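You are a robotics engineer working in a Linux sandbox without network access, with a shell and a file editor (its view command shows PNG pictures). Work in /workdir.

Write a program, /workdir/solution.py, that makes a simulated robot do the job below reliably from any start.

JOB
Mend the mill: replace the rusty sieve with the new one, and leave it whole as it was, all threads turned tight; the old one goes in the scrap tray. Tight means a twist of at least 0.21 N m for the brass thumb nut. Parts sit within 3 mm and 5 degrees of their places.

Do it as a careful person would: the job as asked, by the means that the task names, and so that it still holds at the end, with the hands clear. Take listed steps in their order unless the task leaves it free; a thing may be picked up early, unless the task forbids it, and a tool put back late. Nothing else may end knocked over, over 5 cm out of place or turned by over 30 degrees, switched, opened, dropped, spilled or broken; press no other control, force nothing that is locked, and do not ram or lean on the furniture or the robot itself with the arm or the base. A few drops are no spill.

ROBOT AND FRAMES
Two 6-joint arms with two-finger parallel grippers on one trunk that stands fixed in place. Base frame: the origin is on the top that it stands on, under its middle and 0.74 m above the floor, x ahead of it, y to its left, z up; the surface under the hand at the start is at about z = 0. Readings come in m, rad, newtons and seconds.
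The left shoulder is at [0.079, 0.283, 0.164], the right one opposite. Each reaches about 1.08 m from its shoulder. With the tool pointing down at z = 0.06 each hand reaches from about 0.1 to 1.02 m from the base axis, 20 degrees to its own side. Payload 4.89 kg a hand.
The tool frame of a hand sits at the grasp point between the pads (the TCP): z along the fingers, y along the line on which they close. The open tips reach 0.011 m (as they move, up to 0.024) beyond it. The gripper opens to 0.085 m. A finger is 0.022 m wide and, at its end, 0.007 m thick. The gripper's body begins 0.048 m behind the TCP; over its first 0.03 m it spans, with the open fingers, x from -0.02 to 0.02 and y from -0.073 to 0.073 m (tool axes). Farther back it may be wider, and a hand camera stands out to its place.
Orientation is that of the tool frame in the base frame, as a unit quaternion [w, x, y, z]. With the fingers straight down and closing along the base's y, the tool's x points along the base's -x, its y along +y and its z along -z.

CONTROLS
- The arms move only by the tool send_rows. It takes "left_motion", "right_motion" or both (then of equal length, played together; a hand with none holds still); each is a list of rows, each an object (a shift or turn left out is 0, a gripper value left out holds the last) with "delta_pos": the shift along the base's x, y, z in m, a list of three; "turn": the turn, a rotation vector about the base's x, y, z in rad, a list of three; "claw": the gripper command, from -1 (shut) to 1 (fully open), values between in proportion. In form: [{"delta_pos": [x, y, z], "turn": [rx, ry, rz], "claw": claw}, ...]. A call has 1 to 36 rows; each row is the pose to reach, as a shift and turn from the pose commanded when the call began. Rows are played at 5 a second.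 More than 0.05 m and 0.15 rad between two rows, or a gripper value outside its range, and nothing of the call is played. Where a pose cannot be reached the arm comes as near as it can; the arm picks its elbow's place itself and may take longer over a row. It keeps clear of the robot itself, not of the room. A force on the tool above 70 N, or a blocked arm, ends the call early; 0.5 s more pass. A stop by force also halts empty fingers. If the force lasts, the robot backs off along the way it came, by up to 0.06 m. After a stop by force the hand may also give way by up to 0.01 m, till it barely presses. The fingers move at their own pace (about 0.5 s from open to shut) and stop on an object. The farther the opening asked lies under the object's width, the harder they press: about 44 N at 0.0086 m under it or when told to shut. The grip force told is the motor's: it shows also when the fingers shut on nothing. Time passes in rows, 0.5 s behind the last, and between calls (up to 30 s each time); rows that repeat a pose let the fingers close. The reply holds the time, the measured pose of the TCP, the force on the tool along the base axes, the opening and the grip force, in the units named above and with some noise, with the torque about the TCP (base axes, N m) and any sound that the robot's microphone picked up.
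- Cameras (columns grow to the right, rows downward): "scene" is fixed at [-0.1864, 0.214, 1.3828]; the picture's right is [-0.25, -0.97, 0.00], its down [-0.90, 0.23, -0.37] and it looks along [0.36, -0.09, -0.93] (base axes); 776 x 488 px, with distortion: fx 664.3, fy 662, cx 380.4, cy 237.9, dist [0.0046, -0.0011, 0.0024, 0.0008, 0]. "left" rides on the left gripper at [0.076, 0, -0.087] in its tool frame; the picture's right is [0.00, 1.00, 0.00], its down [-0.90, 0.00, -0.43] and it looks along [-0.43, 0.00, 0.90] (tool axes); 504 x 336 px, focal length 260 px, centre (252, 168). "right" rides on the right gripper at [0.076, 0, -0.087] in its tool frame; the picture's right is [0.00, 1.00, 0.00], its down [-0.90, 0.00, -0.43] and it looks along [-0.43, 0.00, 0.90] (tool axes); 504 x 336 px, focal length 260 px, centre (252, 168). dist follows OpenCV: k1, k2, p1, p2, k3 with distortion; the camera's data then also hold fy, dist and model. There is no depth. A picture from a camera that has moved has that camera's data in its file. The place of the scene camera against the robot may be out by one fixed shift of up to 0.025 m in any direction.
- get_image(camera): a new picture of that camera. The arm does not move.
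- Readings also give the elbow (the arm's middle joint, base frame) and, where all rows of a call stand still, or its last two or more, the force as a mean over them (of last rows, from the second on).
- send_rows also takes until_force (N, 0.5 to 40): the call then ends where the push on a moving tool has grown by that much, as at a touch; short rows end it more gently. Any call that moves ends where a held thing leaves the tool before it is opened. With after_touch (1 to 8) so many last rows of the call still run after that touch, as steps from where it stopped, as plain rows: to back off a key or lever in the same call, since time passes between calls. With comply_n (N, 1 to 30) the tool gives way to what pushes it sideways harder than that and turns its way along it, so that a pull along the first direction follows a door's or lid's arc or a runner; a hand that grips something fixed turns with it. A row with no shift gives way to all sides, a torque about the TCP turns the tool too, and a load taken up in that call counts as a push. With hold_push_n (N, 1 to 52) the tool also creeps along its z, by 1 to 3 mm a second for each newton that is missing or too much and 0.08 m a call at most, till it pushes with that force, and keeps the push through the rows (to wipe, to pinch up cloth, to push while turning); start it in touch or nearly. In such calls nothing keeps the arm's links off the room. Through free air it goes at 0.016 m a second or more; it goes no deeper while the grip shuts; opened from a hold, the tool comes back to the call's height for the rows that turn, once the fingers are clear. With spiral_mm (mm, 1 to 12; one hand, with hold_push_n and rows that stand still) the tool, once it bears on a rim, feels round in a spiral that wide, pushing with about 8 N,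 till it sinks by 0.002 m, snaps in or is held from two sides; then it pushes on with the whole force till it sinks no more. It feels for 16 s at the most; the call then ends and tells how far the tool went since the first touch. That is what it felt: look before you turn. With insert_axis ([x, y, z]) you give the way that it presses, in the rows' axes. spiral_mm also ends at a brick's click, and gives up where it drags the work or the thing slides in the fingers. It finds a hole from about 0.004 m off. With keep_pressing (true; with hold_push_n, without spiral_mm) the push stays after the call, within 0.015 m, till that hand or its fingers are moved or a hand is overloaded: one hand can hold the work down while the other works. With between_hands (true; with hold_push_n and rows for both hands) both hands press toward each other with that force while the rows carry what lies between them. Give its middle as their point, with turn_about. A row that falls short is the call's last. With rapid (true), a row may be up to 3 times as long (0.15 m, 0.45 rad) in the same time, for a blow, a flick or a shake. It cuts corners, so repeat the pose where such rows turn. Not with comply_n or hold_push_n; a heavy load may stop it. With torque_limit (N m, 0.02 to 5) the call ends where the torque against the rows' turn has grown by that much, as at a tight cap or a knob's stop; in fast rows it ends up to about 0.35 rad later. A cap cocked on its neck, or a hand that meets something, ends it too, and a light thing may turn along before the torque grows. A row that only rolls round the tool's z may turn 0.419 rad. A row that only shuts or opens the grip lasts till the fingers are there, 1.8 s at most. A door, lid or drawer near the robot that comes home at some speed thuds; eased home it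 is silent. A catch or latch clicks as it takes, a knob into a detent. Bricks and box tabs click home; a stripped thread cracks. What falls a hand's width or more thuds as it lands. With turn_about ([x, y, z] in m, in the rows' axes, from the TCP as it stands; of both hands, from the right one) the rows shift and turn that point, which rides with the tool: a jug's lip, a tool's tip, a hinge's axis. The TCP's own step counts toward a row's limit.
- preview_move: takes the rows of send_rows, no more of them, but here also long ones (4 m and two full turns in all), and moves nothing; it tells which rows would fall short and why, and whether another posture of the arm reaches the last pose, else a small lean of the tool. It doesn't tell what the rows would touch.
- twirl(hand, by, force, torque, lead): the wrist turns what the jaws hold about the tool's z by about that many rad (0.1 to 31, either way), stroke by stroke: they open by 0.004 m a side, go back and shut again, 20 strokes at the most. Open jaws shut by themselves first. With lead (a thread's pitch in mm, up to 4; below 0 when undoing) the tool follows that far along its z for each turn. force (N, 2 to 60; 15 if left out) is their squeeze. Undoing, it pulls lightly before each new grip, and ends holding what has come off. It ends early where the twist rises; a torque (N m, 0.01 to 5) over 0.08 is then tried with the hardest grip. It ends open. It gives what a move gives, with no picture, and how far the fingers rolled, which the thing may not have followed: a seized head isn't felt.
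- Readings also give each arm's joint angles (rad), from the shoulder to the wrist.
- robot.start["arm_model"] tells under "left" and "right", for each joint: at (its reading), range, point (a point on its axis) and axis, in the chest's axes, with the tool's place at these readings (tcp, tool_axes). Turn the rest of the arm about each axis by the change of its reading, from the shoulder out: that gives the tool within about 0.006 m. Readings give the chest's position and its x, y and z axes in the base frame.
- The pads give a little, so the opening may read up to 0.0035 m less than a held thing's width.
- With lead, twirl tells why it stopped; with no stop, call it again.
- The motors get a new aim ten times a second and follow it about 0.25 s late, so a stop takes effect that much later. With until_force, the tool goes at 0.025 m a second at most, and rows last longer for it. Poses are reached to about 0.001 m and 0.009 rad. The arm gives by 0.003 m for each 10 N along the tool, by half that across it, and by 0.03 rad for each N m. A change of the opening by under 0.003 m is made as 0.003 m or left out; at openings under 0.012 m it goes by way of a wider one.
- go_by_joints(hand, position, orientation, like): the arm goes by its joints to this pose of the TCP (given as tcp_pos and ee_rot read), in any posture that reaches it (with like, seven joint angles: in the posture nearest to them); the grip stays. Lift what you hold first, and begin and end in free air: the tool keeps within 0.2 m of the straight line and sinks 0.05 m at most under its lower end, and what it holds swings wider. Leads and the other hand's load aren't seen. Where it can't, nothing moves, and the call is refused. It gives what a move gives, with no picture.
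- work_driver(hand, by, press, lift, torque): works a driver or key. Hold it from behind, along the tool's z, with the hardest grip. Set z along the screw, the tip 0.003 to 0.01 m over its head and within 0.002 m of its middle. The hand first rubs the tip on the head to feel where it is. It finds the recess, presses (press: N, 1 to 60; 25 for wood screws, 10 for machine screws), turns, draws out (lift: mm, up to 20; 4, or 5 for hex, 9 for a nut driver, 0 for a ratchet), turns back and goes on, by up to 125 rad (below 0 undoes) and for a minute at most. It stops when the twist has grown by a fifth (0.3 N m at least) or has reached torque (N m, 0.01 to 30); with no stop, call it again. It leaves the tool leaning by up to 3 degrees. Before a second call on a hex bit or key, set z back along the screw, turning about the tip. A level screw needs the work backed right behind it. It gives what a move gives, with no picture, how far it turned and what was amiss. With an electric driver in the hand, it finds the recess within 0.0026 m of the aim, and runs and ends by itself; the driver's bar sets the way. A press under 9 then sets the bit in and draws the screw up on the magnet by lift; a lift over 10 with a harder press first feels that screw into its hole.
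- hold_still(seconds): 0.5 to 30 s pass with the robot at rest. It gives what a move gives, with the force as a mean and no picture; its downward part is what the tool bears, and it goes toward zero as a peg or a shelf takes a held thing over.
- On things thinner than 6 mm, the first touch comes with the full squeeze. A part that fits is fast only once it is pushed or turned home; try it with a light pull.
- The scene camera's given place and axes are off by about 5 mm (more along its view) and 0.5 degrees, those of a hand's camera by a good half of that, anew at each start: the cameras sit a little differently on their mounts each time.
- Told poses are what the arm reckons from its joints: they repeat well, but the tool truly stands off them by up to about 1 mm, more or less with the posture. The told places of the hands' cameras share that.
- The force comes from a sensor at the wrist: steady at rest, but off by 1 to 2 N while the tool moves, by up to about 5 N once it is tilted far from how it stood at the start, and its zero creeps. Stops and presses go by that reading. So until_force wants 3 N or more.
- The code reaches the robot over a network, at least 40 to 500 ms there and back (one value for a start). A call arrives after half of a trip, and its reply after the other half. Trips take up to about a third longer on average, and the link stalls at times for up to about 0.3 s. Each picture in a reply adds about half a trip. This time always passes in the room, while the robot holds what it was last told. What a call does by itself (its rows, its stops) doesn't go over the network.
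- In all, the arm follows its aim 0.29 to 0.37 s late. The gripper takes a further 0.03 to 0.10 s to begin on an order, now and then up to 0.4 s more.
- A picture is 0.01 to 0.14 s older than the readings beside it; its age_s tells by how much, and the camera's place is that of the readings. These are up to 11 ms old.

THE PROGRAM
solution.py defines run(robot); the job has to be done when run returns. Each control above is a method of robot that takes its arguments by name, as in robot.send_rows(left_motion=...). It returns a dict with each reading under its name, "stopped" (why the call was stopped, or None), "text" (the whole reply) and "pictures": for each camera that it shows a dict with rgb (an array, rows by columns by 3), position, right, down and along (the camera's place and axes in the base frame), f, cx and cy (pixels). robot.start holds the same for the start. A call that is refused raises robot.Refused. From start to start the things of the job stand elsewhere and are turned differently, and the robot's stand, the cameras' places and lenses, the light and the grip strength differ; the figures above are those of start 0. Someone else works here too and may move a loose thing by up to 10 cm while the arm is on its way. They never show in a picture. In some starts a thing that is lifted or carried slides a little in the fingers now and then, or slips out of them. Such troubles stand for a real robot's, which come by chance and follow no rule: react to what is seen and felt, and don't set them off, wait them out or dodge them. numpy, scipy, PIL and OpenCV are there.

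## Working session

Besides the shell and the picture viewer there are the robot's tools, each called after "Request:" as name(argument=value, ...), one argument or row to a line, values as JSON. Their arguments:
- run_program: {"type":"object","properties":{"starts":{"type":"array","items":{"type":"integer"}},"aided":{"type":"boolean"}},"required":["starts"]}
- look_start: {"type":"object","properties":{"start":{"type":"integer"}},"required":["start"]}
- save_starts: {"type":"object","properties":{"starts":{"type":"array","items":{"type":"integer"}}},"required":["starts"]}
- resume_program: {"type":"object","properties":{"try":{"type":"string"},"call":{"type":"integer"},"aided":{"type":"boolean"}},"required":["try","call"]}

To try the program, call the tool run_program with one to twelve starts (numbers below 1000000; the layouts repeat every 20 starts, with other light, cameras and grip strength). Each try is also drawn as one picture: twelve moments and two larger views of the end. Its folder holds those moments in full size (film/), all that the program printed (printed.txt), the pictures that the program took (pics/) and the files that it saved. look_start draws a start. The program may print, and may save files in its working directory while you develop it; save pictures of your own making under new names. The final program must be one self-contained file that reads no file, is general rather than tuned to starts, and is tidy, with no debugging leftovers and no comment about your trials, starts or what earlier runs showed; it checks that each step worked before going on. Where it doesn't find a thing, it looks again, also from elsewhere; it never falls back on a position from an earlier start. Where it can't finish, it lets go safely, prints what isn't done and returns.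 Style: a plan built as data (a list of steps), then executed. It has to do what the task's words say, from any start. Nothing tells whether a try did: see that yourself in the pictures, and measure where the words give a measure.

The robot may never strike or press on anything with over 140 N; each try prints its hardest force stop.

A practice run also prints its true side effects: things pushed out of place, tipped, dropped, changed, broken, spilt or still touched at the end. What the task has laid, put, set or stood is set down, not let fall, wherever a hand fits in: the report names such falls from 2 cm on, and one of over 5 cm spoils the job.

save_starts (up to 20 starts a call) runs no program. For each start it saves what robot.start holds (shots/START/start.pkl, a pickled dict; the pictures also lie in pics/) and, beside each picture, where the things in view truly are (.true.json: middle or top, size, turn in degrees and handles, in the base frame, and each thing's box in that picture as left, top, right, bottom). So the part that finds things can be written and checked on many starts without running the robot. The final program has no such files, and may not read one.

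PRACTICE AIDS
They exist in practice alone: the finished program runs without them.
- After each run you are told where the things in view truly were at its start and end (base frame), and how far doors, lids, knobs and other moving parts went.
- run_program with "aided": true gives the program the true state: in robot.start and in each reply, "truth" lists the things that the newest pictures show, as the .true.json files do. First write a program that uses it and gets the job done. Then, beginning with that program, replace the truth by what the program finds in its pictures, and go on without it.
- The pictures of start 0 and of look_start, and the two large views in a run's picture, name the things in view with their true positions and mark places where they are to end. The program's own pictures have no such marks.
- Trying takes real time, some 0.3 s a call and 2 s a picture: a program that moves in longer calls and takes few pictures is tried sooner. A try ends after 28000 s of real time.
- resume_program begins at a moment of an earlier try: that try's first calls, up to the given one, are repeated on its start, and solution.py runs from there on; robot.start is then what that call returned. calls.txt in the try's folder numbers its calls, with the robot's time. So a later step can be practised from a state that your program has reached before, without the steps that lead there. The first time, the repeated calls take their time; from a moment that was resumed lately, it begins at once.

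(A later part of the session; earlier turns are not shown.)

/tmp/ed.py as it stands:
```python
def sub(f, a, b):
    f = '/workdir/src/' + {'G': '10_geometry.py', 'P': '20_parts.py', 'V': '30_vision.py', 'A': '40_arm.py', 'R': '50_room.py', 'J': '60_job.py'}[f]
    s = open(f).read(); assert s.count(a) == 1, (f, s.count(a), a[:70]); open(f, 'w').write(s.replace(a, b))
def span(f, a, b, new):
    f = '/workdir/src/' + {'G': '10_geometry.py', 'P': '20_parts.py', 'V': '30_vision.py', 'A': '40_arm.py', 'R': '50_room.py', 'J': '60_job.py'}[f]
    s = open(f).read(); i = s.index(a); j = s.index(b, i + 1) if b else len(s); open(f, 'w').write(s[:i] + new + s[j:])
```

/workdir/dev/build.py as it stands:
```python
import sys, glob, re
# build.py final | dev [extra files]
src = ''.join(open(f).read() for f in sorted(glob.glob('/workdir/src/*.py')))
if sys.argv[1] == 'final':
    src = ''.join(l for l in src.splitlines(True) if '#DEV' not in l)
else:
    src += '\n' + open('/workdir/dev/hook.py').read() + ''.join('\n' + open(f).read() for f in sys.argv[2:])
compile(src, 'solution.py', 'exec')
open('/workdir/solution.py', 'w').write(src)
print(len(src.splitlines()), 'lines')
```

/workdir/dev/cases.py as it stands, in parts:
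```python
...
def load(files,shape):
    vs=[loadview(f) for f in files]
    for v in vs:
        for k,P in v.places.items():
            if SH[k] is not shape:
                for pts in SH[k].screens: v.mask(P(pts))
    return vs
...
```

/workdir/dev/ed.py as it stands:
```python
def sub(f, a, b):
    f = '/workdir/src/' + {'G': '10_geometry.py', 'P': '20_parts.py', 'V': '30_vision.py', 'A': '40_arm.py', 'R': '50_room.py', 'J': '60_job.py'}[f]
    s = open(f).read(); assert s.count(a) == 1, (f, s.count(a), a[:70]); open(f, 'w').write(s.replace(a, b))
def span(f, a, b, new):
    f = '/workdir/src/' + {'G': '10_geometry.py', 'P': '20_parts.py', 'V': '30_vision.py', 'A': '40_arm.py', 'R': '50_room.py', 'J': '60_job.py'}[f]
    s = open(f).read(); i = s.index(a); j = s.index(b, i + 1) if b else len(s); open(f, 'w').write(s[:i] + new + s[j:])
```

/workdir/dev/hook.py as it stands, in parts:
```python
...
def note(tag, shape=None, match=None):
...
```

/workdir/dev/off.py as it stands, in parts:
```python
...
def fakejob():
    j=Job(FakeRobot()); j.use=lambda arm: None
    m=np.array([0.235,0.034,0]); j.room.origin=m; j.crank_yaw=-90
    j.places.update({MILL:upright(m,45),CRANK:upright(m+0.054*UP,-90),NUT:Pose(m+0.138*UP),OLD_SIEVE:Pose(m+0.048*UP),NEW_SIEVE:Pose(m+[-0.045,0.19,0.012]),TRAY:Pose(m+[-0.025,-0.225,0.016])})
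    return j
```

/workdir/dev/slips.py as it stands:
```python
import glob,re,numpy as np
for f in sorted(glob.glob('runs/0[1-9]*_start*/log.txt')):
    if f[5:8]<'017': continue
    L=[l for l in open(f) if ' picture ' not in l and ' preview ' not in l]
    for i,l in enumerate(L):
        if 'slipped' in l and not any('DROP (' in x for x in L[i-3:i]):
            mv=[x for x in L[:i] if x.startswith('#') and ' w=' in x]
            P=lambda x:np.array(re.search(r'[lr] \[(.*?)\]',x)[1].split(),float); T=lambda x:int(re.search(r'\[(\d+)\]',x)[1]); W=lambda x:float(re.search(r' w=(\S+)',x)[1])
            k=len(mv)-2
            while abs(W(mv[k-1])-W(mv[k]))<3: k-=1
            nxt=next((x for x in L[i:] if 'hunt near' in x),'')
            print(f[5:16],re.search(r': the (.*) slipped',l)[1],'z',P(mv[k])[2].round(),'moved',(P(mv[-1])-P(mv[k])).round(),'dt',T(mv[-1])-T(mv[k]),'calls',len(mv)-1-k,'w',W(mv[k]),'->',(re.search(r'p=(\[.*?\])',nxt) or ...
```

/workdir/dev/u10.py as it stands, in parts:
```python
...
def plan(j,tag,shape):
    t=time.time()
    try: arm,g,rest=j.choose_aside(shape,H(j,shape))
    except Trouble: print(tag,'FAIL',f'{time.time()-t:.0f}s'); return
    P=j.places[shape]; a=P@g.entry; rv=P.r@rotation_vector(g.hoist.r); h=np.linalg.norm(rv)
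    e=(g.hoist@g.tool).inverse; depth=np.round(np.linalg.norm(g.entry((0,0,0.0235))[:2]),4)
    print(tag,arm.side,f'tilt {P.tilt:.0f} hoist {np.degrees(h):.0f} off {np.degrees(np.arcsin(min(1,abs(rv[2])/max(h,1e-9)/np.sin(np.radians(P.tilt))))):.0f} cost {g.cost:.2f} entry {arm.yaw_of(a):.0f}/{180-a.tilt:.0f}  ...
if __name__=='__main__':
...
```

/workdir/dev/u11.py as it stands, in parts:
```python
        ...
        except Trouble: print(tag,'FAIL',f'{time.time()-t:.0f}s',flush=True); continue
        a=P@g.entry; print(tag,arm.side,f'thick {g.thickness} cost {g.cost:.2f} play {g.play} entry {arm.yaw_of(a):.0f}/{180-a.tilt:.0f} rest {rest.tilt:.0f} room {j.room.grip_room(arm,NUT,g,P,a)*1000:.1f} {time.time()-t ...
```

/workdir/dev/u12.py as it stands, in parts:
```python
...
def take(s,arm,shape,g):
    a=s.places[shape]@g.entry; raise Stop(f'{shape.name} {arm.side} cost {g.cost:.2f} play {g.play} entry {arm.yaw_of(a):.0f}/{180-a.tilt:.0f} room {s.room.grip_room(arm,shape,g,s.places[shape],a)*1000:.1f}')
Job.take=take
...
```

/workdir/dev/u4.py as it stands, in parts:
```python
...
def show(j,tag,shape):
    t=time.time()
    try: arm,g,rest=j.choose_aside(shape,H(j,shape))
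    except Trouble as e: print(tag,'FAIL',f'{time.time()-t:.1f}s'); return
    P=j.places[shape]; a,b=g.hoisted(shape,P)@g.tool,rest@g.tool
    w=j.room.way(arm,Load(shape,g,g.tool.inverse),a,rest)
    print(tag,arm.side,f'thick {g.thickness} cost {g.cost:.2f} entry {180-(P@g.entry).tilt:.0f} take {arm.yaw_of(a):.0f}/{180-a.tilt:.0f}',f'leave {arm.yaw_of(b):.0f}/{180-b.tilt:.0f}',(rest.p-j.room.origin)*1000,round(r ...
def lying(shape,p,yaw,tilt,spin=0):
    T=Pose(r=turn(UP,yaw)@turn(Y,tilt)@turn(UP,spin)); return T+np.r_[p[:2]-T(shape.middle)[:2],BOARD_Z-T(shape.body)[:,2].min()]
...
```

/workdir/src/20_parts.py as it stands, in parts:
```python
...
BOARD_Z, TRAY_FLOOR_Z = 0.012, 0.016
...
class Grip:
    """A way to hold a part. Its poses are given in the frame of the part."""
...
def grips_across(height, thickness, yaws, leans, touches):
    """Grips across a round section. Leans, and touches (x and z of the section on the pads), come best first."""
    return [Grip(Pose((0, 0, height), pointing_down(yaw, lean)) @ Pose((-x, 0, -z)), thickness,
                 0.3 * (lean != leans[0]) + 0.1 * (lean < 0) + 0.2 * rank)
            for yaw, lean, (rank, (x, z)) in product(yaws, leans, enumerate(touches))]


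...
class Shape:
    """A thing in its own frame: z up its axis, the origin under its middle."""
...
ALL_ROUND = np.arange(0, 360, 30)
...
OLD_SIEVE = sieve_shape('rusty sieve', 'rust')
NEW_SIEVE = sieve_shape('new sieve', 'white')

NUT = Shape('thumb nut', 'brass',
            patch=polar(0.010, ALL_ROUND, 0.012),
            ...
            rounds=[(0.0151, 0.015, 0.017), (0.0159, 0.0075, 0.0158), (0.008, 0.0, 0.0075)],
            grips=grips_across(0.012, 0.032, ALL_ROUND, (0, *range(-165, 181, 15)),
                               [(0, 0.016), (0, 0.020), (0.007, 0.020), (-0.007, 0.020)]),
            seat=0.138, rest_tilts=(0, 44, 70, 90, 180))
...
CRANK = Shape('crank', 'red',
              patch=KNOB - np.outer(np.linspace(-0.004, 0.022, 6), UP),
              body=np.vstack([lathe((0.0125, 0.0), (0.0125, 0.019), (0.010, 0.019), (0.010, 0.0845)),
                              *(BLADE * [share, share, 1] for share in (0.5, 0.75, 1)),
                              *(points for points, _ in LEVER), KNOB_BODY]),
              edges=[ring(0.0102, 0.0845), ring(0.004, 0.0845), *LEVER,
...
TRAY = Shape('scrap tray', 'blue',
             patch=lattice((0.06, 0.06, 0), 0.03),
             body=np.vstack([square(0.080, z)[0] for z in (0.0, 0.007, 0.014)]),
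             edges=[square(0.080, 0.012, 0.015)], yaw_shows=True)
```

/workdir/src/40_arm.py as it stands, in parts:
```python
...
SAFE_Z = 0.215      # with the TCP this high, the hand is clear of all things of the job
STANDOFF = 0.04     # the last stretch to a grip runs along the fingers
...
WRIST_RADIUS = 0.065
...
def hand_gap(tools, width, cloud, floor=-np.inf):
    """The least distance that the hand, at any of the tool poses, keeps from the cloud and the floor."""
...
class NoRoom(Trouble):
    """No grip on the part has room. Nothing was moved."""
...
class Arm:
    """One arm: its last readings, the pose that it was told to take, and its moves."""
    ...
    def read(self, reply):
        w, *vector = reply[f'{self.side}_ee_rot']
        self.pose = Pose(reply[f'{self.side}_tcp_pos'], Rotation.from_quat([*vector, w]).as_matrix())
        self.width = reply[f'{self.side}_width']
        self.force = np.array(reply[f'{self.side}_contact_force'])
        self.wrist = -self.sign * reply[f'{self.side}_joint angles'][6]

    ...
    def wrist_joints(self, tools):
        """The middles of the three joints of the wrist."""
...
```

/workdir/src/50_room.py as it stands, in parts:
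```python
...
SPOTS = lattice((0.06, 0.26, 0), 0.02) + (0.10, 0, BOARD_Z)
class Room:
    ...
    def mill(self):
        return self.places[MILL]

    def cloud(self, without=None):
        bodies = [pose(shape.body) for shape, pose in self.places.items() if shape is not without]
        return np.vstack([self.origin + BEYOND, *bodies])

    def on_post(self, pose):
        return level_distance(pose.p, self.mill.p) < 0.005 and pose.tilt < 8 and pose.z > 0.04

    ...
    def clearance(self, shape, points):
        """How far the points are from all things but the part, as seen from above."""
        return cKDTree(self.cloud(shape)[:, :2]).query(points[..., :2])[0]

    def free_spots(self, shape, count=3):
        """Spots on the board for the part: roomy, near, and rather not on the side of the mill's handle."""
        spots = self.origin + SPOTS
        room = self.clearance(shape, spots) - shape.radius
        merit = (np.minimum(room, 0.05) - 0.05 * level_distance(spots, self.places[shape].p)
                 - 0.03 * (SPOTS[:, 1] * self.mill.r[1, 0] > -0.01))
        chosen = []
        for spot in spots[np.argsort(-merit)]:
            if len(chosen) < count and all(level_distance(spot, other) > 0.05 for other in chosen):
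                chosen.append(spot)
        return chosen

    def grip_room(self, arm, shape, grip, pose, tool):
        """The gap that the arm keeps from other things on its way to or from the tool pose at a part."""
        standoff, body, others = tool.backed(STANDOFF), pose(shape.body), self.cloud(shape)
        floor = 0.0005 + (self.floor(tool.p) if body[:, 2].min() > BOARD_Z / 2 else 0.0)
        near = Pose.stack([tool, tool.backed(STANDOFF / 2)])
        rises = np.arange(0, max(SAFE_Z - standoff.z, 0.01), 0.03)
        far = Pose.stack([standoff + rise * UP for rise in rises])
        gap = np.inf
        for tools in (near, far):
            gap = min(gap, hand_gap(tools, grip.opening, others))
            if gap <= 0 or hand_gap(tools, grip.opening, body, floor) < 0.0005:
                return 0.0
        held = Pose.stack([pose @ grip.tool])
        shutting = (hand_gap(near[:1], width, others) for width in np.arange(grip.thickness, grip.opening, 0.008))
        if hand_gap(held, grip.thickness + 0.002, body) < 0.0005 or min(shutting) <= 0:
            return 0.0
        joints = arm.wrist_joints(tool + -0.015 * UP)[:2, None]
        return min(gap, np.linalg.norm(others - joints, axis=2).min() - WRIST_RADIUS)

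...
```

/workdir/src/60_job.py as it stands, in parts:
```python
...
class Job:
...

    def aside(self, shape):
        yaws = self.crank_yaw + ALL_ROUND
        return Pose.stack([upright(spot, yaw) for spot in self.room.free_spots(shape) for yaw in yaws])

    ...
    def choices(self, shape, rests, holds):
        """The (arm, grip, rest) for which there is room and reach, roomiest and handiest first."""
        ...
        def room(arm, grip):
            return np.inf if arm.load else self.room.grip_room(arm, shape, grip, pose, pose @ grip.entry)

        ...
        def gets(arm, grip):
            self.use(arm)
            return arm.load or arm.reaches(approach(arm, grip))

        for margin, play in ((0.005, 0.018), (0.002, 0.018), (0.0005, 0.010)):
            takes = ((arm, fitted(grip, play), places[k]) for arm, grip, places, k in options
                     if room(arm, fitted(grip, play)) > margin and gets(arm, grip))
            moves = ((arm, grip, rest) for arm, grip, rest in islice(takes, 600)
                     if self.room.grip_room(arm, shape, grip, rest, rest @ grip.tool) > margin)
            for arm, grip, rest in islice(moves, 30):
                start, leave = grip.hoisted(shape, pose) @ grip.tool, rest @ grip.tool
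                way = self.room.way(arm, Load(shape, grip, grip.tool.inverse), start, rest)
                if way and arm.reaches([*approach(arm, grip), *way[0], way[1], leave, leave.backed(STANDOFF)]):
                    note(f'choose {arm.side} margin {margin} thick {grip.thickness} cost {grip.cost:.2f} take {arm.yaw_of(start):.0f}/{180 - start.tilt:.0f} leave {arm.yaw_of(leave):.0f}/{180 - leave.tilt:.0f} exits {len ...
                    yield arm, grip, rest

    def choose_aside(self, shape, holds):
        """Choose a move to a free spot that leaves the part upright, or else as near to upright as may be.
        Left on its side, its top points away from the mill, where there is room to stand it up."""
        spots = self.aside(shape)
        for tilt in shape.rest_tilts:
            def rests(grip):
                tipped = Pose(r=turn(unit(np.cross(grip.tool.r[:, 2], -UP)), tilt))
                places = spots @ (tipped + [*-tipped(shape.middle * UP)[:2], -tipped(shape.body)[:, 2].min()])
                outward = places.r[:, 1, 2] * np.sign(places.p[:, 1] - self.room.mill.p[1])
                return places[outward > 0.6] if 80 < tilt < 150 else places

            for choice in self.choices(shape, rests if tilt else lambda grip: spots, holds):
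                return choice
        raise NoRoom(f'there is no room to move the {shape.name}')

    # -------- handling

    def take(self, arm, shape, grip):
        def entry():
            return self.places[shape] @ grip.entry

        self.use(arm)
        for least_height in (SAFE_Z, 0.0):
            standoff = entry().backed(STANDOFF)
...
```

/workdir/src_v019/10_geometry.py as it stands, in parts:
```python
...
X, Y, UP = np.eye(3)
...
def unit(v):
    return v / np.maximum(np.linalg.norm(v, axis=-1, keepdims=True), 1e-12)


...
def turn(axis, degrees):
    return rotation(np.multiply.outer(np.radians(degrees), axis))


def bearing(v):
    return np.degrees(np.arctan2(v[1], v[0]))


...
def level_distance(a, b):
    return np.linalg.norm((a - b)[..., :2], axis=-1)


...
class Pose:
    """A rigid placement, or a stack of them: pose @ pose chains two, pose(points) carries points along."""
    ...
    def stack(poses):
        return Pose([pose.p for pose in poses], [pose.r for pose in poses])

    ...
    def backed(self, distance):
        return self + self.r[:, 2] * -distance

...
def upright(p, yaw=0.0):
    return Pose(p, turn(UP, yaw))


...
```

```bash
cd /workdir && python3 - <<'E'
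import sys; sys.path.insert(0,'dev')
from ed import *
sub('R',"if hand_gap(held, grip.thickness + 0.002, body) < 0.0005 or","if hand_gap(held, grip.thickness + 0.002, body, floor + 0.001) < 0.0005 or")
sub('P','''NUT = Shape('thumb nut', 'brass',''','''FACE_GRIPS = [Grip(Pose(0.0085 * UP, turn(UP, yaw) @ turn(X, side)) @ Pose(-0.018 * UP), 0.017, 1.5)
              for yaw, side in product(range(0, 360, 15), (-90, 90))]
NUT = Shape('thumb nut', 'brass',''')
sub('P','''            grips=grips_across(0.012, 0.032, ALL_ROUND, (0, *range(-165, 181, 15)),
                               [(0, 0.016), (0, 0.020), (0.007, 0.020), (-0.007, 0.020)]),''','''            grips=FACE_GRIPS + grips_across(0.012, 0.032, ALL_ROUND, (0, *range(-165, 181, 15)),
                                            [(0, 0.016), (0, 0.020), (0.007, 0.020), (-0.007, 0.020),
                                             (0, 0.0225), (0.0085, 0.022), (-0.0085, 0.022)]),''')
E
cat > dev/u14.py <<'E'
exec(open('/workdir/dev/u4.py').read().split("if __name__")[0])
rng=np.random.default_rng(1)
for o,xy in (((0.242,0.056),(0.085,0.24)),((0.242,0.056),(0.16,-0.26)),((0.294,0.0),(0.16,-0.26)),((0.294,0.0),(0.12,-0.12)),((0.242,0.056),(0.12,-0.12)),((0.294,0.0),(0.08,0.26)))[int(sys.argv[1])::2]:
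  for tilt in (180,90):
    j=fakejob(); d=np.r_[o,0]-j.room.origin
    for k in j.places: j.places[k]+=d
    o3=j.room.origin=j.room.mill.p
    j.places[CRANK]=upright(o3+[0.16,-0.14 if xy[1]<-0.2 else -0.26,0.012],-90); j.places[NUT]=lying(NUT,o3[:2]+xy,rng.uniform(0,360),tilt)
    show(j,f'{o} {xy} {tilt}',NUT)
E
(timeout 550 python3 dev/u11.py 0 90 16 > /tmp/a.txt &  (python3 dev/u14.py 0; python3 dev/u14.py 1) > /tmp/b.txt; wait); cut -c1-150 /tmp/a.txt /tmp/b.txt
```

```text
tilt 90 r 30 at 10 axis-radial 8 right thick 0.032 cost 1.00 play 0.018 entry 18/15 rest 44 room 7.1 8s
tilt 90 r 39 at -127 axis-radial 82 right thick 0.017 cost 1.50 play 0.018 entry 45/0 rest 70 room 2.1 19s
tilt 90 r 29 at -1 axis-radial 133 left thick 0.032 cost 1.30 play 0.01 entry -48/0 rest 70 room 0.6 21s
tilt 90 r 39 at -126 axis-radial 29 right thick 0.032 cost 1.30 play 0.01 entry 83/0 rest 70 room 1.6 23s
tilt 90 r 29 at 49 axis-radial 109 right thick 0.017 cost 1.50 play 0.018 entry 68/0 rest 70 room 3.8 20s
tilt 90 r 34 at 112 axis-radial 58 right thick 0.032 cost 0.90 play 0.01 entry -10/30 rest 44 room 1.1 10s
tilt 90 r 35 at 116 axis-radial -77 left thick 0.017 cost 1.50 play 0.018 entry -51/0 rest 70 room 3.4 19s
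tilt 90 r 27 at 141 axis-radial -17 left thick 0.032 cost 0.70 play 0.018 entry -56/15 rest 44 room 6.5 6s
tilt 90 r 24 at -136 axis-radial 6 right thick 0.032 cost 0.30 play 0.018 entry 50/15 rest 44 room 5.4 7s
tilt 90 r 24 at 19 axis-radial 178 right thick 0.032 cost 1.50 play 0.01 entry 17/30 rest 0 room 1.5 3s
tilt 90 r 23 at 33 axis-radial 23 right thick 0.032 cost 1.20 play 0.018 entry 56/15 rest 44 room 5.7 7s
tilt 90 r 37 at -26 axis-radial -26 right thick 0.032 cost 1.30 play 0.01 entry 128/15 rest 44 room 1.2 11s
tilt 90 r 37 at -2 axis-radial 65 right thick 0.032 cost 1.40 play 0.01 entry 63/30 rest 44 room 1.5 11s
tilt 90 r 32 at -87 axis-radial -21 right thick 0.032 cost 0.70 play 0.018 entry 72/15 rest 44 room 3.3 11s
tilt 90 r 34 at -77 axis-radial 166 right thick 0.032 cost 0.60 play 0.018 entry 89/0 rest 44 room 5.1 7s
tilt 90 r 41 at -104 axis-radial 163 right thick 0.032 cost 0.80 play 0.018 entry 59/0 rest 44 room 3.7 9s
(0.242, 0.056) (0.085, 0.24) 180 left thick 0.032 cost 1.60 entry 60 take 64/60 leave -120/30 [164.25 -32.64  27.71] 90 room 0.03 0.0085 exits 1 16.7s
(0.242, 0.056) (0.085, 0.24) 90 left thick 0.032 cost 0.40 entry 15 take -18/15 leave -120/31 [162.95 -34.89  17.94] 44 room 0.0255 0.0099 exits 1 6.1
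(0.294, 0.0) (0.16, -0.26) 180 right thick 0.032 cost 1.60 entry 60 take -98/60 leave -120/30 [164.25 -12.64  27.71] 90 room 0.03 0.0092 exits 1 14.2s
(0.294, 0.0) (0.16, -0.26) 90 right thick 0.032 cost 0.40 entry 15 take -18/15 leave 0/31 [ 114.1  -260.     17.94] 44 room 0.0066 0.03 exits 1 4.0s
(0.242, 0.056) (0.12, -0.12) 180 left thick 0.032 cost 1.60 entry 60 take -128/60 leave -120/30 [164.25 -12.64  27.71] 90 room 0.0007 0.0092 exits 1 1
(0.242, 0.056) (0.12, -0.12) 90 right thick 0.032 cost 0.30 entry 0 take -28/0 leave -120/46 [ 117.05 -125.11   17.94] 44 room 0.0108 0.0201 exits 1 3
(0.242, 0.056) (0.16, -0.26) 180 right thick 0.032 cost 1.60 entry 60 take -86/60 leave -120/30 [164.25 -12.64  27.8 ] 90 room 0.03 0.0092 exits 1 15.
(0.242, 0.056) (0.16, -0.26) 90 right thick 0.032 cost 0.40 entry 15 take -18/15 leave 0/31 [ 114.1  -260.     17.94] 44 room 0.0063 0.03 exits 1 4.0s
(0.294, 0.0) (0.12, -0.12) 180 left thick 0.032 cost 1.60 entry 60 take -128/60 leave -120/30 [164.25 -12.64  27.8 ] 90 room 0.0007 0.0092 exits 1 16.
(0.294, 0.0) (0.12, -0.12) 90 right thick 0.032 cost 0.40 entry 15 take -18/15 leave 60/31 [ 117.05 -125.11   17.94] 44 room 0.03 0.0188 exits 1 4.8s
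(0.294, 0.0) (0.08, 0.26) 180 left thick 0.032 cost 1.60 entry 60 take 52/60 leave -120/30 [164.25 -32.64  27.71] 90 room 0.027 0.0085 exits 1 15.9s
(0.294, 0.0) (0.08, 0.26) 90 left thick 0.032 cost 0.50 entry 45 take -28/45 leave -90/45 [160. -40.  12.] 0 room 0.03 0.0291 exits 1 1.0s
```

```bash
cd /workdir && python3 - <<'E'
import sys; sys.path.insert(0,'dev')
from ed import *
sub('P','''[(0, 0.016), (0, 0.020), (0.007, 0.020), (-0.007, 0.020),
                                             (0, 0.0225), (0.0085, 0.022), (-0.0085, 0.022)]),''','''[(0, 0.016), (0, 0.020), (0.008, 0.021), (-0.008, 0.021)]),''')
span('R',"    def grip_room","    def way",'''    def grip_room(self, arm, shape, grip, rest=None):
        """The gap that the arm keeps from other things as it comes to take the part, or leaves it at the rest."""
        pose = rest or self.places[shape]
        tool = pose @ (grip.tool if rest else grip.entry)
        standoff, body, others = tool.backed(STANDOFF), pose(shape.body), self.cloud(shape)
        floor = 0.0005 + (self.floor(tool.p) if body[:, 2].min() > BOARD_Z / 2 else 0.0)
        near = Pose.stack([tool, tool.backed(STANDOFF / 2)])
        rises = np.arange(0, max(SAFE_Z - standoff.z, 0.01), 0.03)
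        far = Pose.stack([standoff + rise * UP for rise in rises])
        gap = np.inf
        for tools in (near, far):
            gap = min(gap, hand_gap(tools, grip.opening, others))
            if gap <= 0 or hand_gap(tools, grip.opening, body, floor) < 0.0005:
                return 0.0
        held = hand_gap(Pose.stack([pose @ grip.tool]), grip.thickness + 0.002, body)
        shutting = (hand_gap(near[:1], width, others, floor + 0.001)
                    for width in np.arange(grip.thickness, grip.opening, 0.008))
        if not rest and (held < 0.0005 or min(shutting) <= 0):
            return 0.0
        joints = arm.wrist_joints(tool + -0.015 * UP)[:2, None]
        return min(gap, np.linalg.norm(others - joints, axis=2).min() - WRIST_RADIUS)

''')
sub('J',"self.room.grip_room(arm, shape, grip, pose, pose @ grip.entry)","self.room.grip_room(arm, shape, grip)")
sub('J',"self.room.grip_room(arm, shape, grip, rest, rest @ grip.tool)","self.room.grip_room(arm, shape, grip, rest)")
E
sed -i 's/grip_room(arm,shape,g,P,P@g.entry)/grip_room(arm,shape,g)/; s/grip_room(arm,shape,g,rest,rest@g.tool)/grip_room(arm,shape,g,rest)/; s/grip_room(arm,shape,g,P,a)/grip_room(arm,shape,g)/; s/grip_room(arm,NUT,g,P,a)/grip_room(arm,NUT,g)/; s/grip_room(arm,shape,g,s.places\[shape\],a)/grip_room(arm,shape,g)/' dev/u*.py
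(python3 dev/u14.py 0 > /tmp/a.txt & python3 dev/u14.py 1 > /tmp/b.txt; wait); cut -c1-150 /tmp/a.txt /tmp/b.txt | grep " 180 "; grep -a "^#3[4-9][0-9] \(preview\|REFUSED\)" runs/024_start65/log.txt | cut -c6-150 | sed 's/[0-9.]\+/N/g' | sort | uniq -c | sort -rn | head -5;  grep -a "^#3[4-9][0-9] \(preview\|REFUSED\)" runs/024_start65/log.txt | head -3 | cut -c1-200
```

```text
(0.242, 0.056) (0.085, 0.24) 180 left thick 0.032 cost 1.00 entry 60 take 64/60 leave 30/50 [ 113.08 -163.99   24.37] 70 room 0.03 0.011 exits 1 3.1s
(0.294, 0.0) (0.16, -0.26) 180 right thick 0.032 cost 1.00 entry 60 take -68/60 leave -0/50 [ 112.01 -260.     24.37] 70 room 0.0076 0.0167 exits 1 1.
(0.242, 0.056) (0.12, -0.12) 180 right thick 0.032 cost 0.70 entry 30 take 52/30 leave 60/30 [ 120. -120.   29.] 180 room 0.0096 0.0171 exits 1 10.9s
(0.242, 0.056) (0.16, -0.26) 180 right thick 0.032 cost 1.00 entry 60 take -86/60 leave -0/50 [ 112.01 -260.     24.45] 70 room 0.03 0.0168 exits 1 1.
(0.294, 0.0) (0.12, -0.12) 180 right thick 0.032 cost 0.70 entry 30 take 52/30 leave 60/30 [ 120. -120.   29.] 180 room 0.0094 0.0171 exits 1 10.5s
(0.294, 0.0) (0.08, 0.26) 180 left thick 0.032 cost 1.00 entry 60 take 52/60 leave 30/50 [ 113.08 -163.99   24.37] 70 room 0.0267 0.0058 exits 1 3.2s
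      6 preview right hand would fall short: row N, N, N (row N: the arm would meet the other arm; short by N m and N rad; no clear posture reach
      4 preview right hand would fall short: row N, N, N (row N: the arm would meet the other arm; short by N m and N rad; another posture of the
      4 preview left hand would fall short: row N (row N: the arm would meet the robot's body; short by N m and N rad; no clear posture reaches the
      3 preview left hand would fall short: row N, N (row N: the arm would meet the robot's body; short by N m and N rad; another posture of the ar
      2 preview right hand would fall short: row N, N, N (row N: the arm would meet the other arm; short by N m and N rad; no clear posture reaches
#340 preview left hand would fall short: row 3, 4, 5, 6 (row 3: the arm would meet the robot's body; short by 0.015 m and 0.227 rad; no clear posture reaches the l
#343 preview right hand would fall short: row 3, 4, 5 (row 3: the arm would meet the other arm; short by 0.007 m and 0.0 rad; no clear posture reaches the last pos
#344 preview right hand would fall short: row 3, 4, 5 (row 3: the arm would meet the other arm; short by 0.149 m and 0.279 rad; no clear posture reaches the last p
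```

```bash
cd /workdir && python3 - <<'E'
import sys; sys.path.insert(0,'dev')
from ed import *
span('J',"    def choose_aside","    # -------- handling",'''    def choose_aside(self, shape, holds):
        """Choose a move to a free spot that leaves the part upright, or else as near to upright as may be.
        Left on its side, its top points away from the mill, where there is room to stand it up.
        Left upside down, it has at least come to another place."""
        spots = self.aside(shape)
        for tilt in shape.rest_tilts:
            def rests(grip):
                tipped = Pose(r=turn(unit(np.cross(grip.tool.r[:, 2], -UP)), tilt))
                places = spots @ (tipped + [*-tipped(shape.middle * UP)[:2], -tipped(shape.body)[:, 2].min()])
                if tilt > 150:
                    return places[level_distance(places.p, self.places[shape].p) > 0.08]
                outward = places.r[:, 1, 2] * np.sign(places.p[:, 1] - self.room.mill.p[1])
                return places[outward > 0.6] if tilt > 80 else places

            for choice in self.choices(shape, rests if tilt else lambda grip: spots, holds):
                return choice
        raise NoRoom(f'there is no room to move the {shape.name}')

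''')
sub('R',"def free_spots(self, shape, count=3):","def free_spots(self, shape, count=4):")
E
(python3 dev/u14.py 0 > /tmp/a.txt & python3 dev/u14.py 1 > /tmp/b.txt; wait); cut -c1-150 /tmp/a.txt /tmp/b.txt | grep " 180 "
cat > dev/u15.py <<'E'
exec(open('/workdir/dev/u4.py').read().split("if __name__")[0])
# lying cranks all over the right half of the board; natural rest poses are taken from runs
import re
rng=np.random.default_rng(int(sys.argv[1]))
from scipy.spatial import ConvexHull
B=CRANK.body; hull=ConvexHull(B); com=np.array([0.008,0,0.040])
def settle(R):
    n=R.T@-UP
    for _ in range(3000):
        h=(B-com)@n; w=np.exp((h-h.max())/0.0003); p=((B-com)*w[:,None]).sum(0)/w.sum(); n=unit(n-0.3*(p-n*(p@n)))
    return Rotation.align_vectors([-UP],[n])[0].as_matrix()
for k in range(int(sys.argv[2])):
    j=fakejob(); o=j.room.origin; j.places[OLD_SIEVE]=Pose(j.places[TRAY].p); j.places[NEW_SIEVE]=Pose(o+0.048*UP); j.places[NUT]=Pose(o+[0.12,-0.11,0.012])
    while True:
        R=turn(UP,rng.uniform(0,360))@settle(Rotation.random(1,rng).as_matrix()[0]); P=Pose(r=R); xy=np.array([0.13,-0.23])+rng.normal(size=2)*0.045
        P=P+np.r_[o[:2]+xy-P(com)[:2],BOARD_Z-P(B)[:,2].min()]
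        if P.tilt>5 and cKDTree(j.room.cloud(CRANK)).query(P(B))[0].min()>0.004 and (P(B)[:,0]-o[0]-0.25-0.37*P(B)[:,2]).max()<0: break
    j.places[CRANK]=P; show(j,f'{np.round(xy*1000)} tilt {P.tilt:.0f} dir {bearing(P.r[:,2]):.0f}',CRANK); sys.stdout.flush()
E
(timeout 450 python3 dev/u15.py 0 16 > /tmp/a.txt 2>&1 & timeout 450 python3 dev/u15.py 1 16 > /tmp/b.txt 2>&1; wait); cat /tmp/a.txt /tmp/b.txt | sed 's/thick 0.02 //; s/entry [0-9]* //; s/  */ /g; s/\.\([0-9]*\) / /g' | cut -c1-130
```

```text
(0.242, 0.056) (0.085, 0.24) 180 left thick 0.032 cost 1.00 entry 60 take 64/60 leave -90/50 [ 80.   247.99  24.37] 70 room 0.03 0.03 exits 1 1.9s
(0.294, 0.0) (0.16, -0.26) 180 right thick 0.032 cost 1.00 entry 60 take -68/60 leave -0/50 [ 112.01 -260.     24.37] 70 room 0.0076 0.0167 exits 1 1.
(0.242, 0.056) (0.12, -0.12) 180 right thick 0.032 cost 0.70 entry 30 take 82/30 leave 120/30 [160. -20.  29.] 180 room 0.0211 0.0119 exits 1 11.8s
(0.242, 0.056) (0.16, -0.26) 180 right thick 0.032 cost 1.00 entry 60 take -86/60 leave -0/50 [ 112.01 -260.     24.45] 70 room 0.03 0.0168 exits 1 2.
(0.294, 0.0) (0.12, -0.12) 180 right thick 0.032 cost 0.70 entry 30 take 82/30 leave 120/30 [160. -20.  29.] 180 room 0.0212 0.0119 exits 1 11.5s
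(0.294, 0.0) (0.08, 0.26) 180 left thick 0.032 cost 1.00 entry 60 take 52/60 leave -60/50 [ 76.01 266.92  24.37] 70 room 0.0267 0.03 exits 1 1.8s
[ 146 -171.] tilt 109 dir 90 right cost 0 take -87/11 leave 60/5 [ 148 -211 55.35] 110 room 0 0 exits 1 3.5s
[ 97 -271.] tilt 115 dir -58 right cost 0 take -57/56 leave 30/60 [ 160 -260 12.] 0 room 0 0 exits 1 0.6s
[ 137 -256.] tilt 116 dir 54 right cost 0 take 55/43 leave 60/50 [ 147 -281 31.23] 25 room 0 0 exits 1 0.2s
[ 163 -192.] tilt 116 dir 16 right cost 0 take 10/19 leave -60/5 [ 91 -211 60 ] 110 room 0 0 exits 1 0.8s
[ 182 -336.] tilt 109 dir 9 right cost 0 take 4/19 leave -60/5 [ 131 -211 56 ] 110 room 0 0 exits 1 0.4s
[ 144 -246.] tilt 115 dir -157 right cost 0 take 22/42 leave 90/50 [ 120 -234 31.92] 25 room 0 0 exits 1 0.3s
[ 134 -268.] tilt 116 dir 42 right cost 0 take 45/29 leave 60/65 [ 147 -281 31.23] 25 room 0 0 exits 1 0.3s
[ 77 -338.] tilt 116 dir 83 right cost 0 take 84/43 leave 60/50 [ 147 -281 31.23] 25 room 0 0 exits 1 0.3s
[ 119 -239.] tilt 116 dir 88 right cost 0 take 89/43 leave 60/50 [ 147 -281 31.23] 25 room 0 0 exits 1 0.3s
[ 128 -243.] tilt 109 dir 50 right cost 0 take 44/19 leave -60/5 [ 131 -211 56 ] 110 room 0 0 exits 1 2.8s
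[ 97 -288.] tilt 109 dir 13 right cost 0 take 8/19 leave -60/5 [ 131 -211 56 ] 110 room 0 0 exits 1 2.7s
[ 185 -280.] tilt 116 dir -45 right cost 0 take -49/31 leave 60/65 [ 147 -261 28 ] 25 room 0 0 exits 1 0.3s
[ 149 -247.] tilt 116 dir 28 right cost 0 take 32/31 leave 60/65 [ 147 -281 30.91] 25 room 0 0 exits 1 0.3s
[ 196 -232.] tilt 109 dir -175 right cost 0 take 7/22 leave 60/20 [ 148 -211 55.35] 110 room 0 0 exits 1 2.7s
[ 127 -254.] tilt 116 dir -16 right cost 0 take -20/31 leave -0/65 [ 94 -260 28 ] 25 room 0 0 exits 1 0.3s
[ 188 -254.] tilt 109 dir 117 right cost 0 take -60/11 leave 60/5 [ 188 -211 55.35] 110 room 0 0 exits 1 3.4s
[ 150 -254.] tilt 116 dir 82 right cost 0 take 79/28 leave 60/65 [ 147 -281 31.92] 25 room 0 0 exits 1 0.3s
[ 170 -278.] tilt 116 dir -11 right cost 0 take -17/20 leave -60/5 [ 131 -211 60 ] 110 room 0 0 exits 1 0.4s
[ 142 -274.] tilt 115 dir -153 left cost 0 take -152/56 leave -90/60 [100 260 12.] 0 room 0 0 exits 1 0.7s
[ 170 -246.] tilt 116 dir -84 right cost 0 take -84/58 leave 0/60 [ 120 -260 12.] 0 room 0 0 exits 1 0.2s
[ 151 -191.] tilt 109 dir -117 right cost 0 take 65/22 leave 60/20 [ 188 -171 55.35] 110 room 0 0 exits 1 3.4s
[ 151 -277.] tilt 116 dir 17 right cost 0 take 20/29 leave 60/65 [ 147 -281 31.23] 25 room 0 0 exits 1 0.2s
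[ 154 -248.] tilt 115 dir -29 right cost 0 take -32/28 leave 60/65 [ 147 -261 31.92] 25 room 0 0 exits 1 0.3s
[ 130 -281.] tilt 116 dir -178 right cost 0 take 1/42 leave -60/50 [ 172 -281 31.92] 25 room 0 0 exits 1 0.3s
[ 111 -240.] tilt 115 dir 73 right cost 0 take 72/42 leave 60/50 [ 147 -281 31.92] 25 room 0 0 exits 1 0.3s
[ 152 -223.] tilt 116 dir 93 right cost 0 take 94/43 leave 60/50 [ 147 -281 31.23] 25 room 0 0 exits 1 0.3s
[ 77 -250.] tilt 109 dir 51 right cost 0 take 46/19 leave -60/5 [ 131 -211 56 ] 110 room 0 0 exits 1 2.3s
[ 133 -210.] tilt 109 dir -132 right cost 0 take 50/22 leave 60/20 [ 148 -211 55.35] 110 room 0 0 exits 1 2.7s
[ 145 -341.] tilt 116 dir 150 right cost 0 take -28/43 leave -60/50 [ 172 -281 31.23] 25 room 0 0 exits 1 0.2s
[ 150 -221.] tilt 116 dir -172 right cost 0 take 7/42 leave 90/50 [ 160 -194 31.92] 25 room 0 0 exits 1 0.3s
[ 89 -238.] tilt 116 dir -86 right cost 0 take 91/28 leave -60/65 [ 132 -281 31.92] 25 room 0 0 exits 1 0.7s
[ 169 -245.] tilt 116 dir -83 right cost 0 take 99/43 leave 90/50 [ 160 -194 31.23] 25 room 0 0 exits 1 0.3s
```

```bash
cd /workdir && python3 - <<'E'
import sys; sys.path.insert(0,'dev')
from ed import *
span('J',"    def choose_aside","    # -------- handling",'''    def choose_aside(self, shape, holds):
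        """Choose a move to a free spot that leaves the part upright, or else as near to upright as may be.
        Left on its side, its top points away from the mill; left upside down, it lies at an end of the board.
        Either way there is then room to stand it up."""
        for tilt in shape.rest_tilts:
            spots = self.aside(shape, beside=0.21 * (tilt > 150))

            def rests(grip):
                tipped = Pose(r=turn(unit(np.cross(grip.tool.r[:, 2], -UP)), tilt))
                places = spots @ (tipped + [*-tipped(shape.middle * UP)[:2], -tipped(shape.body)[:, 2].min()])
                if tilt > 150:
                    return places[level_distance(places.p, self.places[shape].p) > 0.04]
                outward = places.r[:, 1, 2] * np.sign(places.p[:, 1] - self.room.mill.p[1])
                return places[outward > 0.6] if tilt > 80 else places

            for choice in self.choices(shape, rests if tilt else lambda grip: spots, holds):
                return choice
        raise NoRoom(f'there is no room to move the {shape.name}')

''')
sub('J','''    def aside(self, shape):
        yaws = self.crank_yaw + ALL_ROUND
        return Pose.stack([upright(spot, yaw) for spot in self.room.free_spots(shape) for yaw in yaws])''','''    def aside(self, shape, beside=0.0):
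        yaws = self.crank_yaw + ALL_ROUND
        return Pose.stack([upright(spot, yaw) for spot in self.room.free_spots(shape, beside) for yaw in yaws])''')
span('R',"    def free_spots","    def grip_room",'''    def free_spots(self, shape, beside, count=3):
        """Spots on the board for the part, at least so far beside the mill: roomy, near, and rather not on the
        side of the mill's handle."""
        offsets = SPOTS[np.abs(SPOTS[:, 1]) >= beside]
        spots = self.origin + offsets
        room = self.clearance(shape, spots) - shape.radius
        merit = (np.minimum(room, 0.05) - 0.05 * level_distance(spots, self.places[shape].p)
                 - 0.03 * (offsets[:, 1] * self.mill.r[1, 0] > -0.01))
        chosen = []
        for spot in spots[np.argsort(-merit)]:
            if len(chosen) < count and all(level_distance(spot, other) > 0.05 for other in chosen):
                chosen.append(spot)
        return chosen

''')
E
(python3 dev/u14.py 0 > /tmp/a.txt & python3 dev/u14.py 1 > /tmp/b.txt; wait); cut -c1-150 /tmp/a.txt /tmp/b.txt | grep " 180 "; python3 dev/slips.py 2>/dev/null | tail -30 | cut -c1-150
```

```text
(0.242, 0.056) (0.085, 0.24) 180 left thick 0.032 cost 1.00 entry 60 take 64/60 leave 30/50 [ 113.08 -163.99   24.37] 70 room 0.03 0.011 exits 1 2.8s
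(0.294, 0.0) (0.16, -0.26) 180 right thick 0.032 cost 1.00 entry 60 take -68/60 leave -0/50 [ 112.01 -260.     24.37] 70 room 0.0076 0.0167 exits 1 1.
(0.242, 0.056) (0.12, -0.12) 180 right thick 0.032 cost 0.70 entry 30 take 52/30 leave 0/30 [ 100. -220.   29.] 180 room 0.0096 0.01 exits 1 9.7s
(0.242, 0.056) (0.16, -0.26) 180 right thick 0.032 cost 1.00 entry 60 take -86/60 leave -0/50 [ 112.01 -260.     24.45] 70 room 0.03 0.0168 exits 1 1.
(0.294, 0.0) (0.12, -0.12) 180 right thick 0.032 cost 0.70 entry 30 take 52/30 leave 0/30 [ 100. -220.   29.] 180 room 0.0094 0.01 exits 1 9.6s
(0.294, 0.0) (0.08, 0.26) 180 left thick 0.032 cost 1.00 entry 60 take 52/60 leave 30/50 [ 113.08 -163.99   24.37] 70 room 0.0267 0.0058 exits 1 2.8s
017_start14 thumb nut z 194.0 moved [ 120. -175. -119.] dt 6 calls 2 w 31.7 -> [ 359.2 -135.4   11.7] 0
018_start21 thumb nut z 194.0 moved [ 59. -58.   0.] dt 2 calls 1 w 32.0 -> [273.6  -0.5  57.4] 18
018_start22 thumb nut z 194.0 moved [ 2. -3. -1.] dt 1 calls 1 w 31.2 -> [293.1  -6.1 145.2] 0
018_start25 new sieve z 45.0 moved [ -1.   0. 132.] dt 6 calls 1 w 20.0 -> [200.4 245.   11.9] 0
019_start32 thumb nut z 194.0 moved [  81. -118.    1.] dt 2 calls 1 w 31.2 -> [400.  -51.9  10.5] 180
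019_start32 crank z 139.0 moved [ -0.  -0. 101.] dt 5 calls 1 w 20.0 -> [286.7   1.9  54.3] 1
019_start43 crank z 138.0 moved [-0.  0. 36.] dt 4 calls 1 w 20.1 -> [242.3  64.8  54.5] 1
019_start43 thumb nut z 161.0 moved [ 118. -123.   33.] dt 10 calls 4 w 31.3 -> [322.6 -56.5  15.3] 90
019_start43 thumb nut z 39.0 moved [  0.   0. 150.] dt 8 calls 1 w 31.6 -> [ 398.8 -186.6   12.4] 0
019_start43 thumb nut z 41.0 moved [-0.  0. 34.] dt 3 calls 1 w 31.6 -> [ 398.8 -185.6   12.3] 0
022_start44 rusty sieve z 79.0 moved [-0. -0. 35.] dt 3 calls 1 w 18.5 -> [245.   34.6  53.9] 0
022_start45 rusty sieve z 59.0 moved [-0. -0. 30.] dt 2 calls 1 w 20.1 -> [224.4 -75.4  28. ] 9
022_start51 crank z 138.0 moved [ -0.  -0. 100.] dt 6 calls 1 w 20.0 -> [286.7  -0.5  93.8] 64
022_start51 new sieve z 127.0 moved [119. 219. -18.] dt 26 calls 7 w 7.1 ->  
023_start52 new sieve z 42.0 moved [-0.  0. 37.] dt 2 calls 1 w 20.0 -> [248.7 195.3  12. ] 0
023_start59 new sieve z 43.0 moved [ 0.  0. 72.] dt 4 calls 1 w 20.0 -> [192.9 217.7  11.3] 0
024_start64 thumb nut z 214.0 moved [ 30. -32.   0.] dt 2 calls 1 w 31.9 -> [268.1  11.2  72.2] 179
```

```bash
cd /workdir && cat > dev/drop_real.py <<'E'
# ---- dev: deliberate drops after a random way from lift-off
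import hashlib as _h
_D = {'rng': None, 'plan': None, 'left': None}
_carry, _send = Job.carry, Arm.send
def _dcarry(self, arm, rest, goal):
    if _D['rng'] is None:
        r = _D['rng'] = np.random.default_rng(int(_h.md5(self.robot.start['pictures']['scene']['rgb'].tobytes()).hexdigest()[:8], 16))
        keys = [('thumb nut', 'off'), ('crank', 'off'), ('rusty sieve', 'off'), ('new sieve', 'on'), ('crank', 'on'), ('thumb nut', 'on')]
        _D['plan'] = {keys[k]: round(r.uniform(0.04, 0.22), 3) for k in r.choice(6, 2, replace=False, p=WEIGHTS)}; note(f"DROP plan {_D['plan']}")
    key = (arm.load.shape.name, 'on' if self.room.on_post(rest) else 'off')
    _D['left'] = _D['plan'].pop(key, None); _D['key'] = key
    try: _carry(self, arm, rest, goal)
    finally: _D['left'] = None
def _dsend(self, poses, width=None, **options):
    if _D['left'] is not None and self.load:
        for i, P in enumerate(poses):
            prev = poses[i - 1] if i else self.aim; d = np.linalg.norm(P.p - prev.p)
            if d > _D['left']:
                s = _D['left'] / d; _D['left'] = None
                _send(self, poses[:i] + [Pose(prev.p + s * (P.p - prev.p), P.r)] * 2, width, **options)
                note(f"DROP {_D['key']} at {np.round((self.pose @ self.load.pose).p * 1000)}")
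                _send(self, [self.aim], self.load.grip.thickness + 0.008)
            _D['left'] -= d
    return _send(self, poses, width, **options)
Job.carry, Arm.send = _dcarry, _dsend
WEIGHTS = [0.1, 0.25, 0.15, 0.15, 0.25, 0.1]
ATTEMPTS = 6
E
sed -i "s/extra = \[l for l in r\['text'\].split('\\\\n') if not l.startswith(('left', 'right', 'chest', 'time', 'stopped'))\]/extra = [l for l in r['text'].split('\\\\n') if not l.startswith(('left', 'right', 'chest', 'time', 'stopped', 'stops so far'))]/" dev/hook.py; grep -c "stops so far" dev/hook.py; cp -r src src_v025; python3 dev/build.py dev dev/drop_real.py
```

```text
1
1697 lines
```

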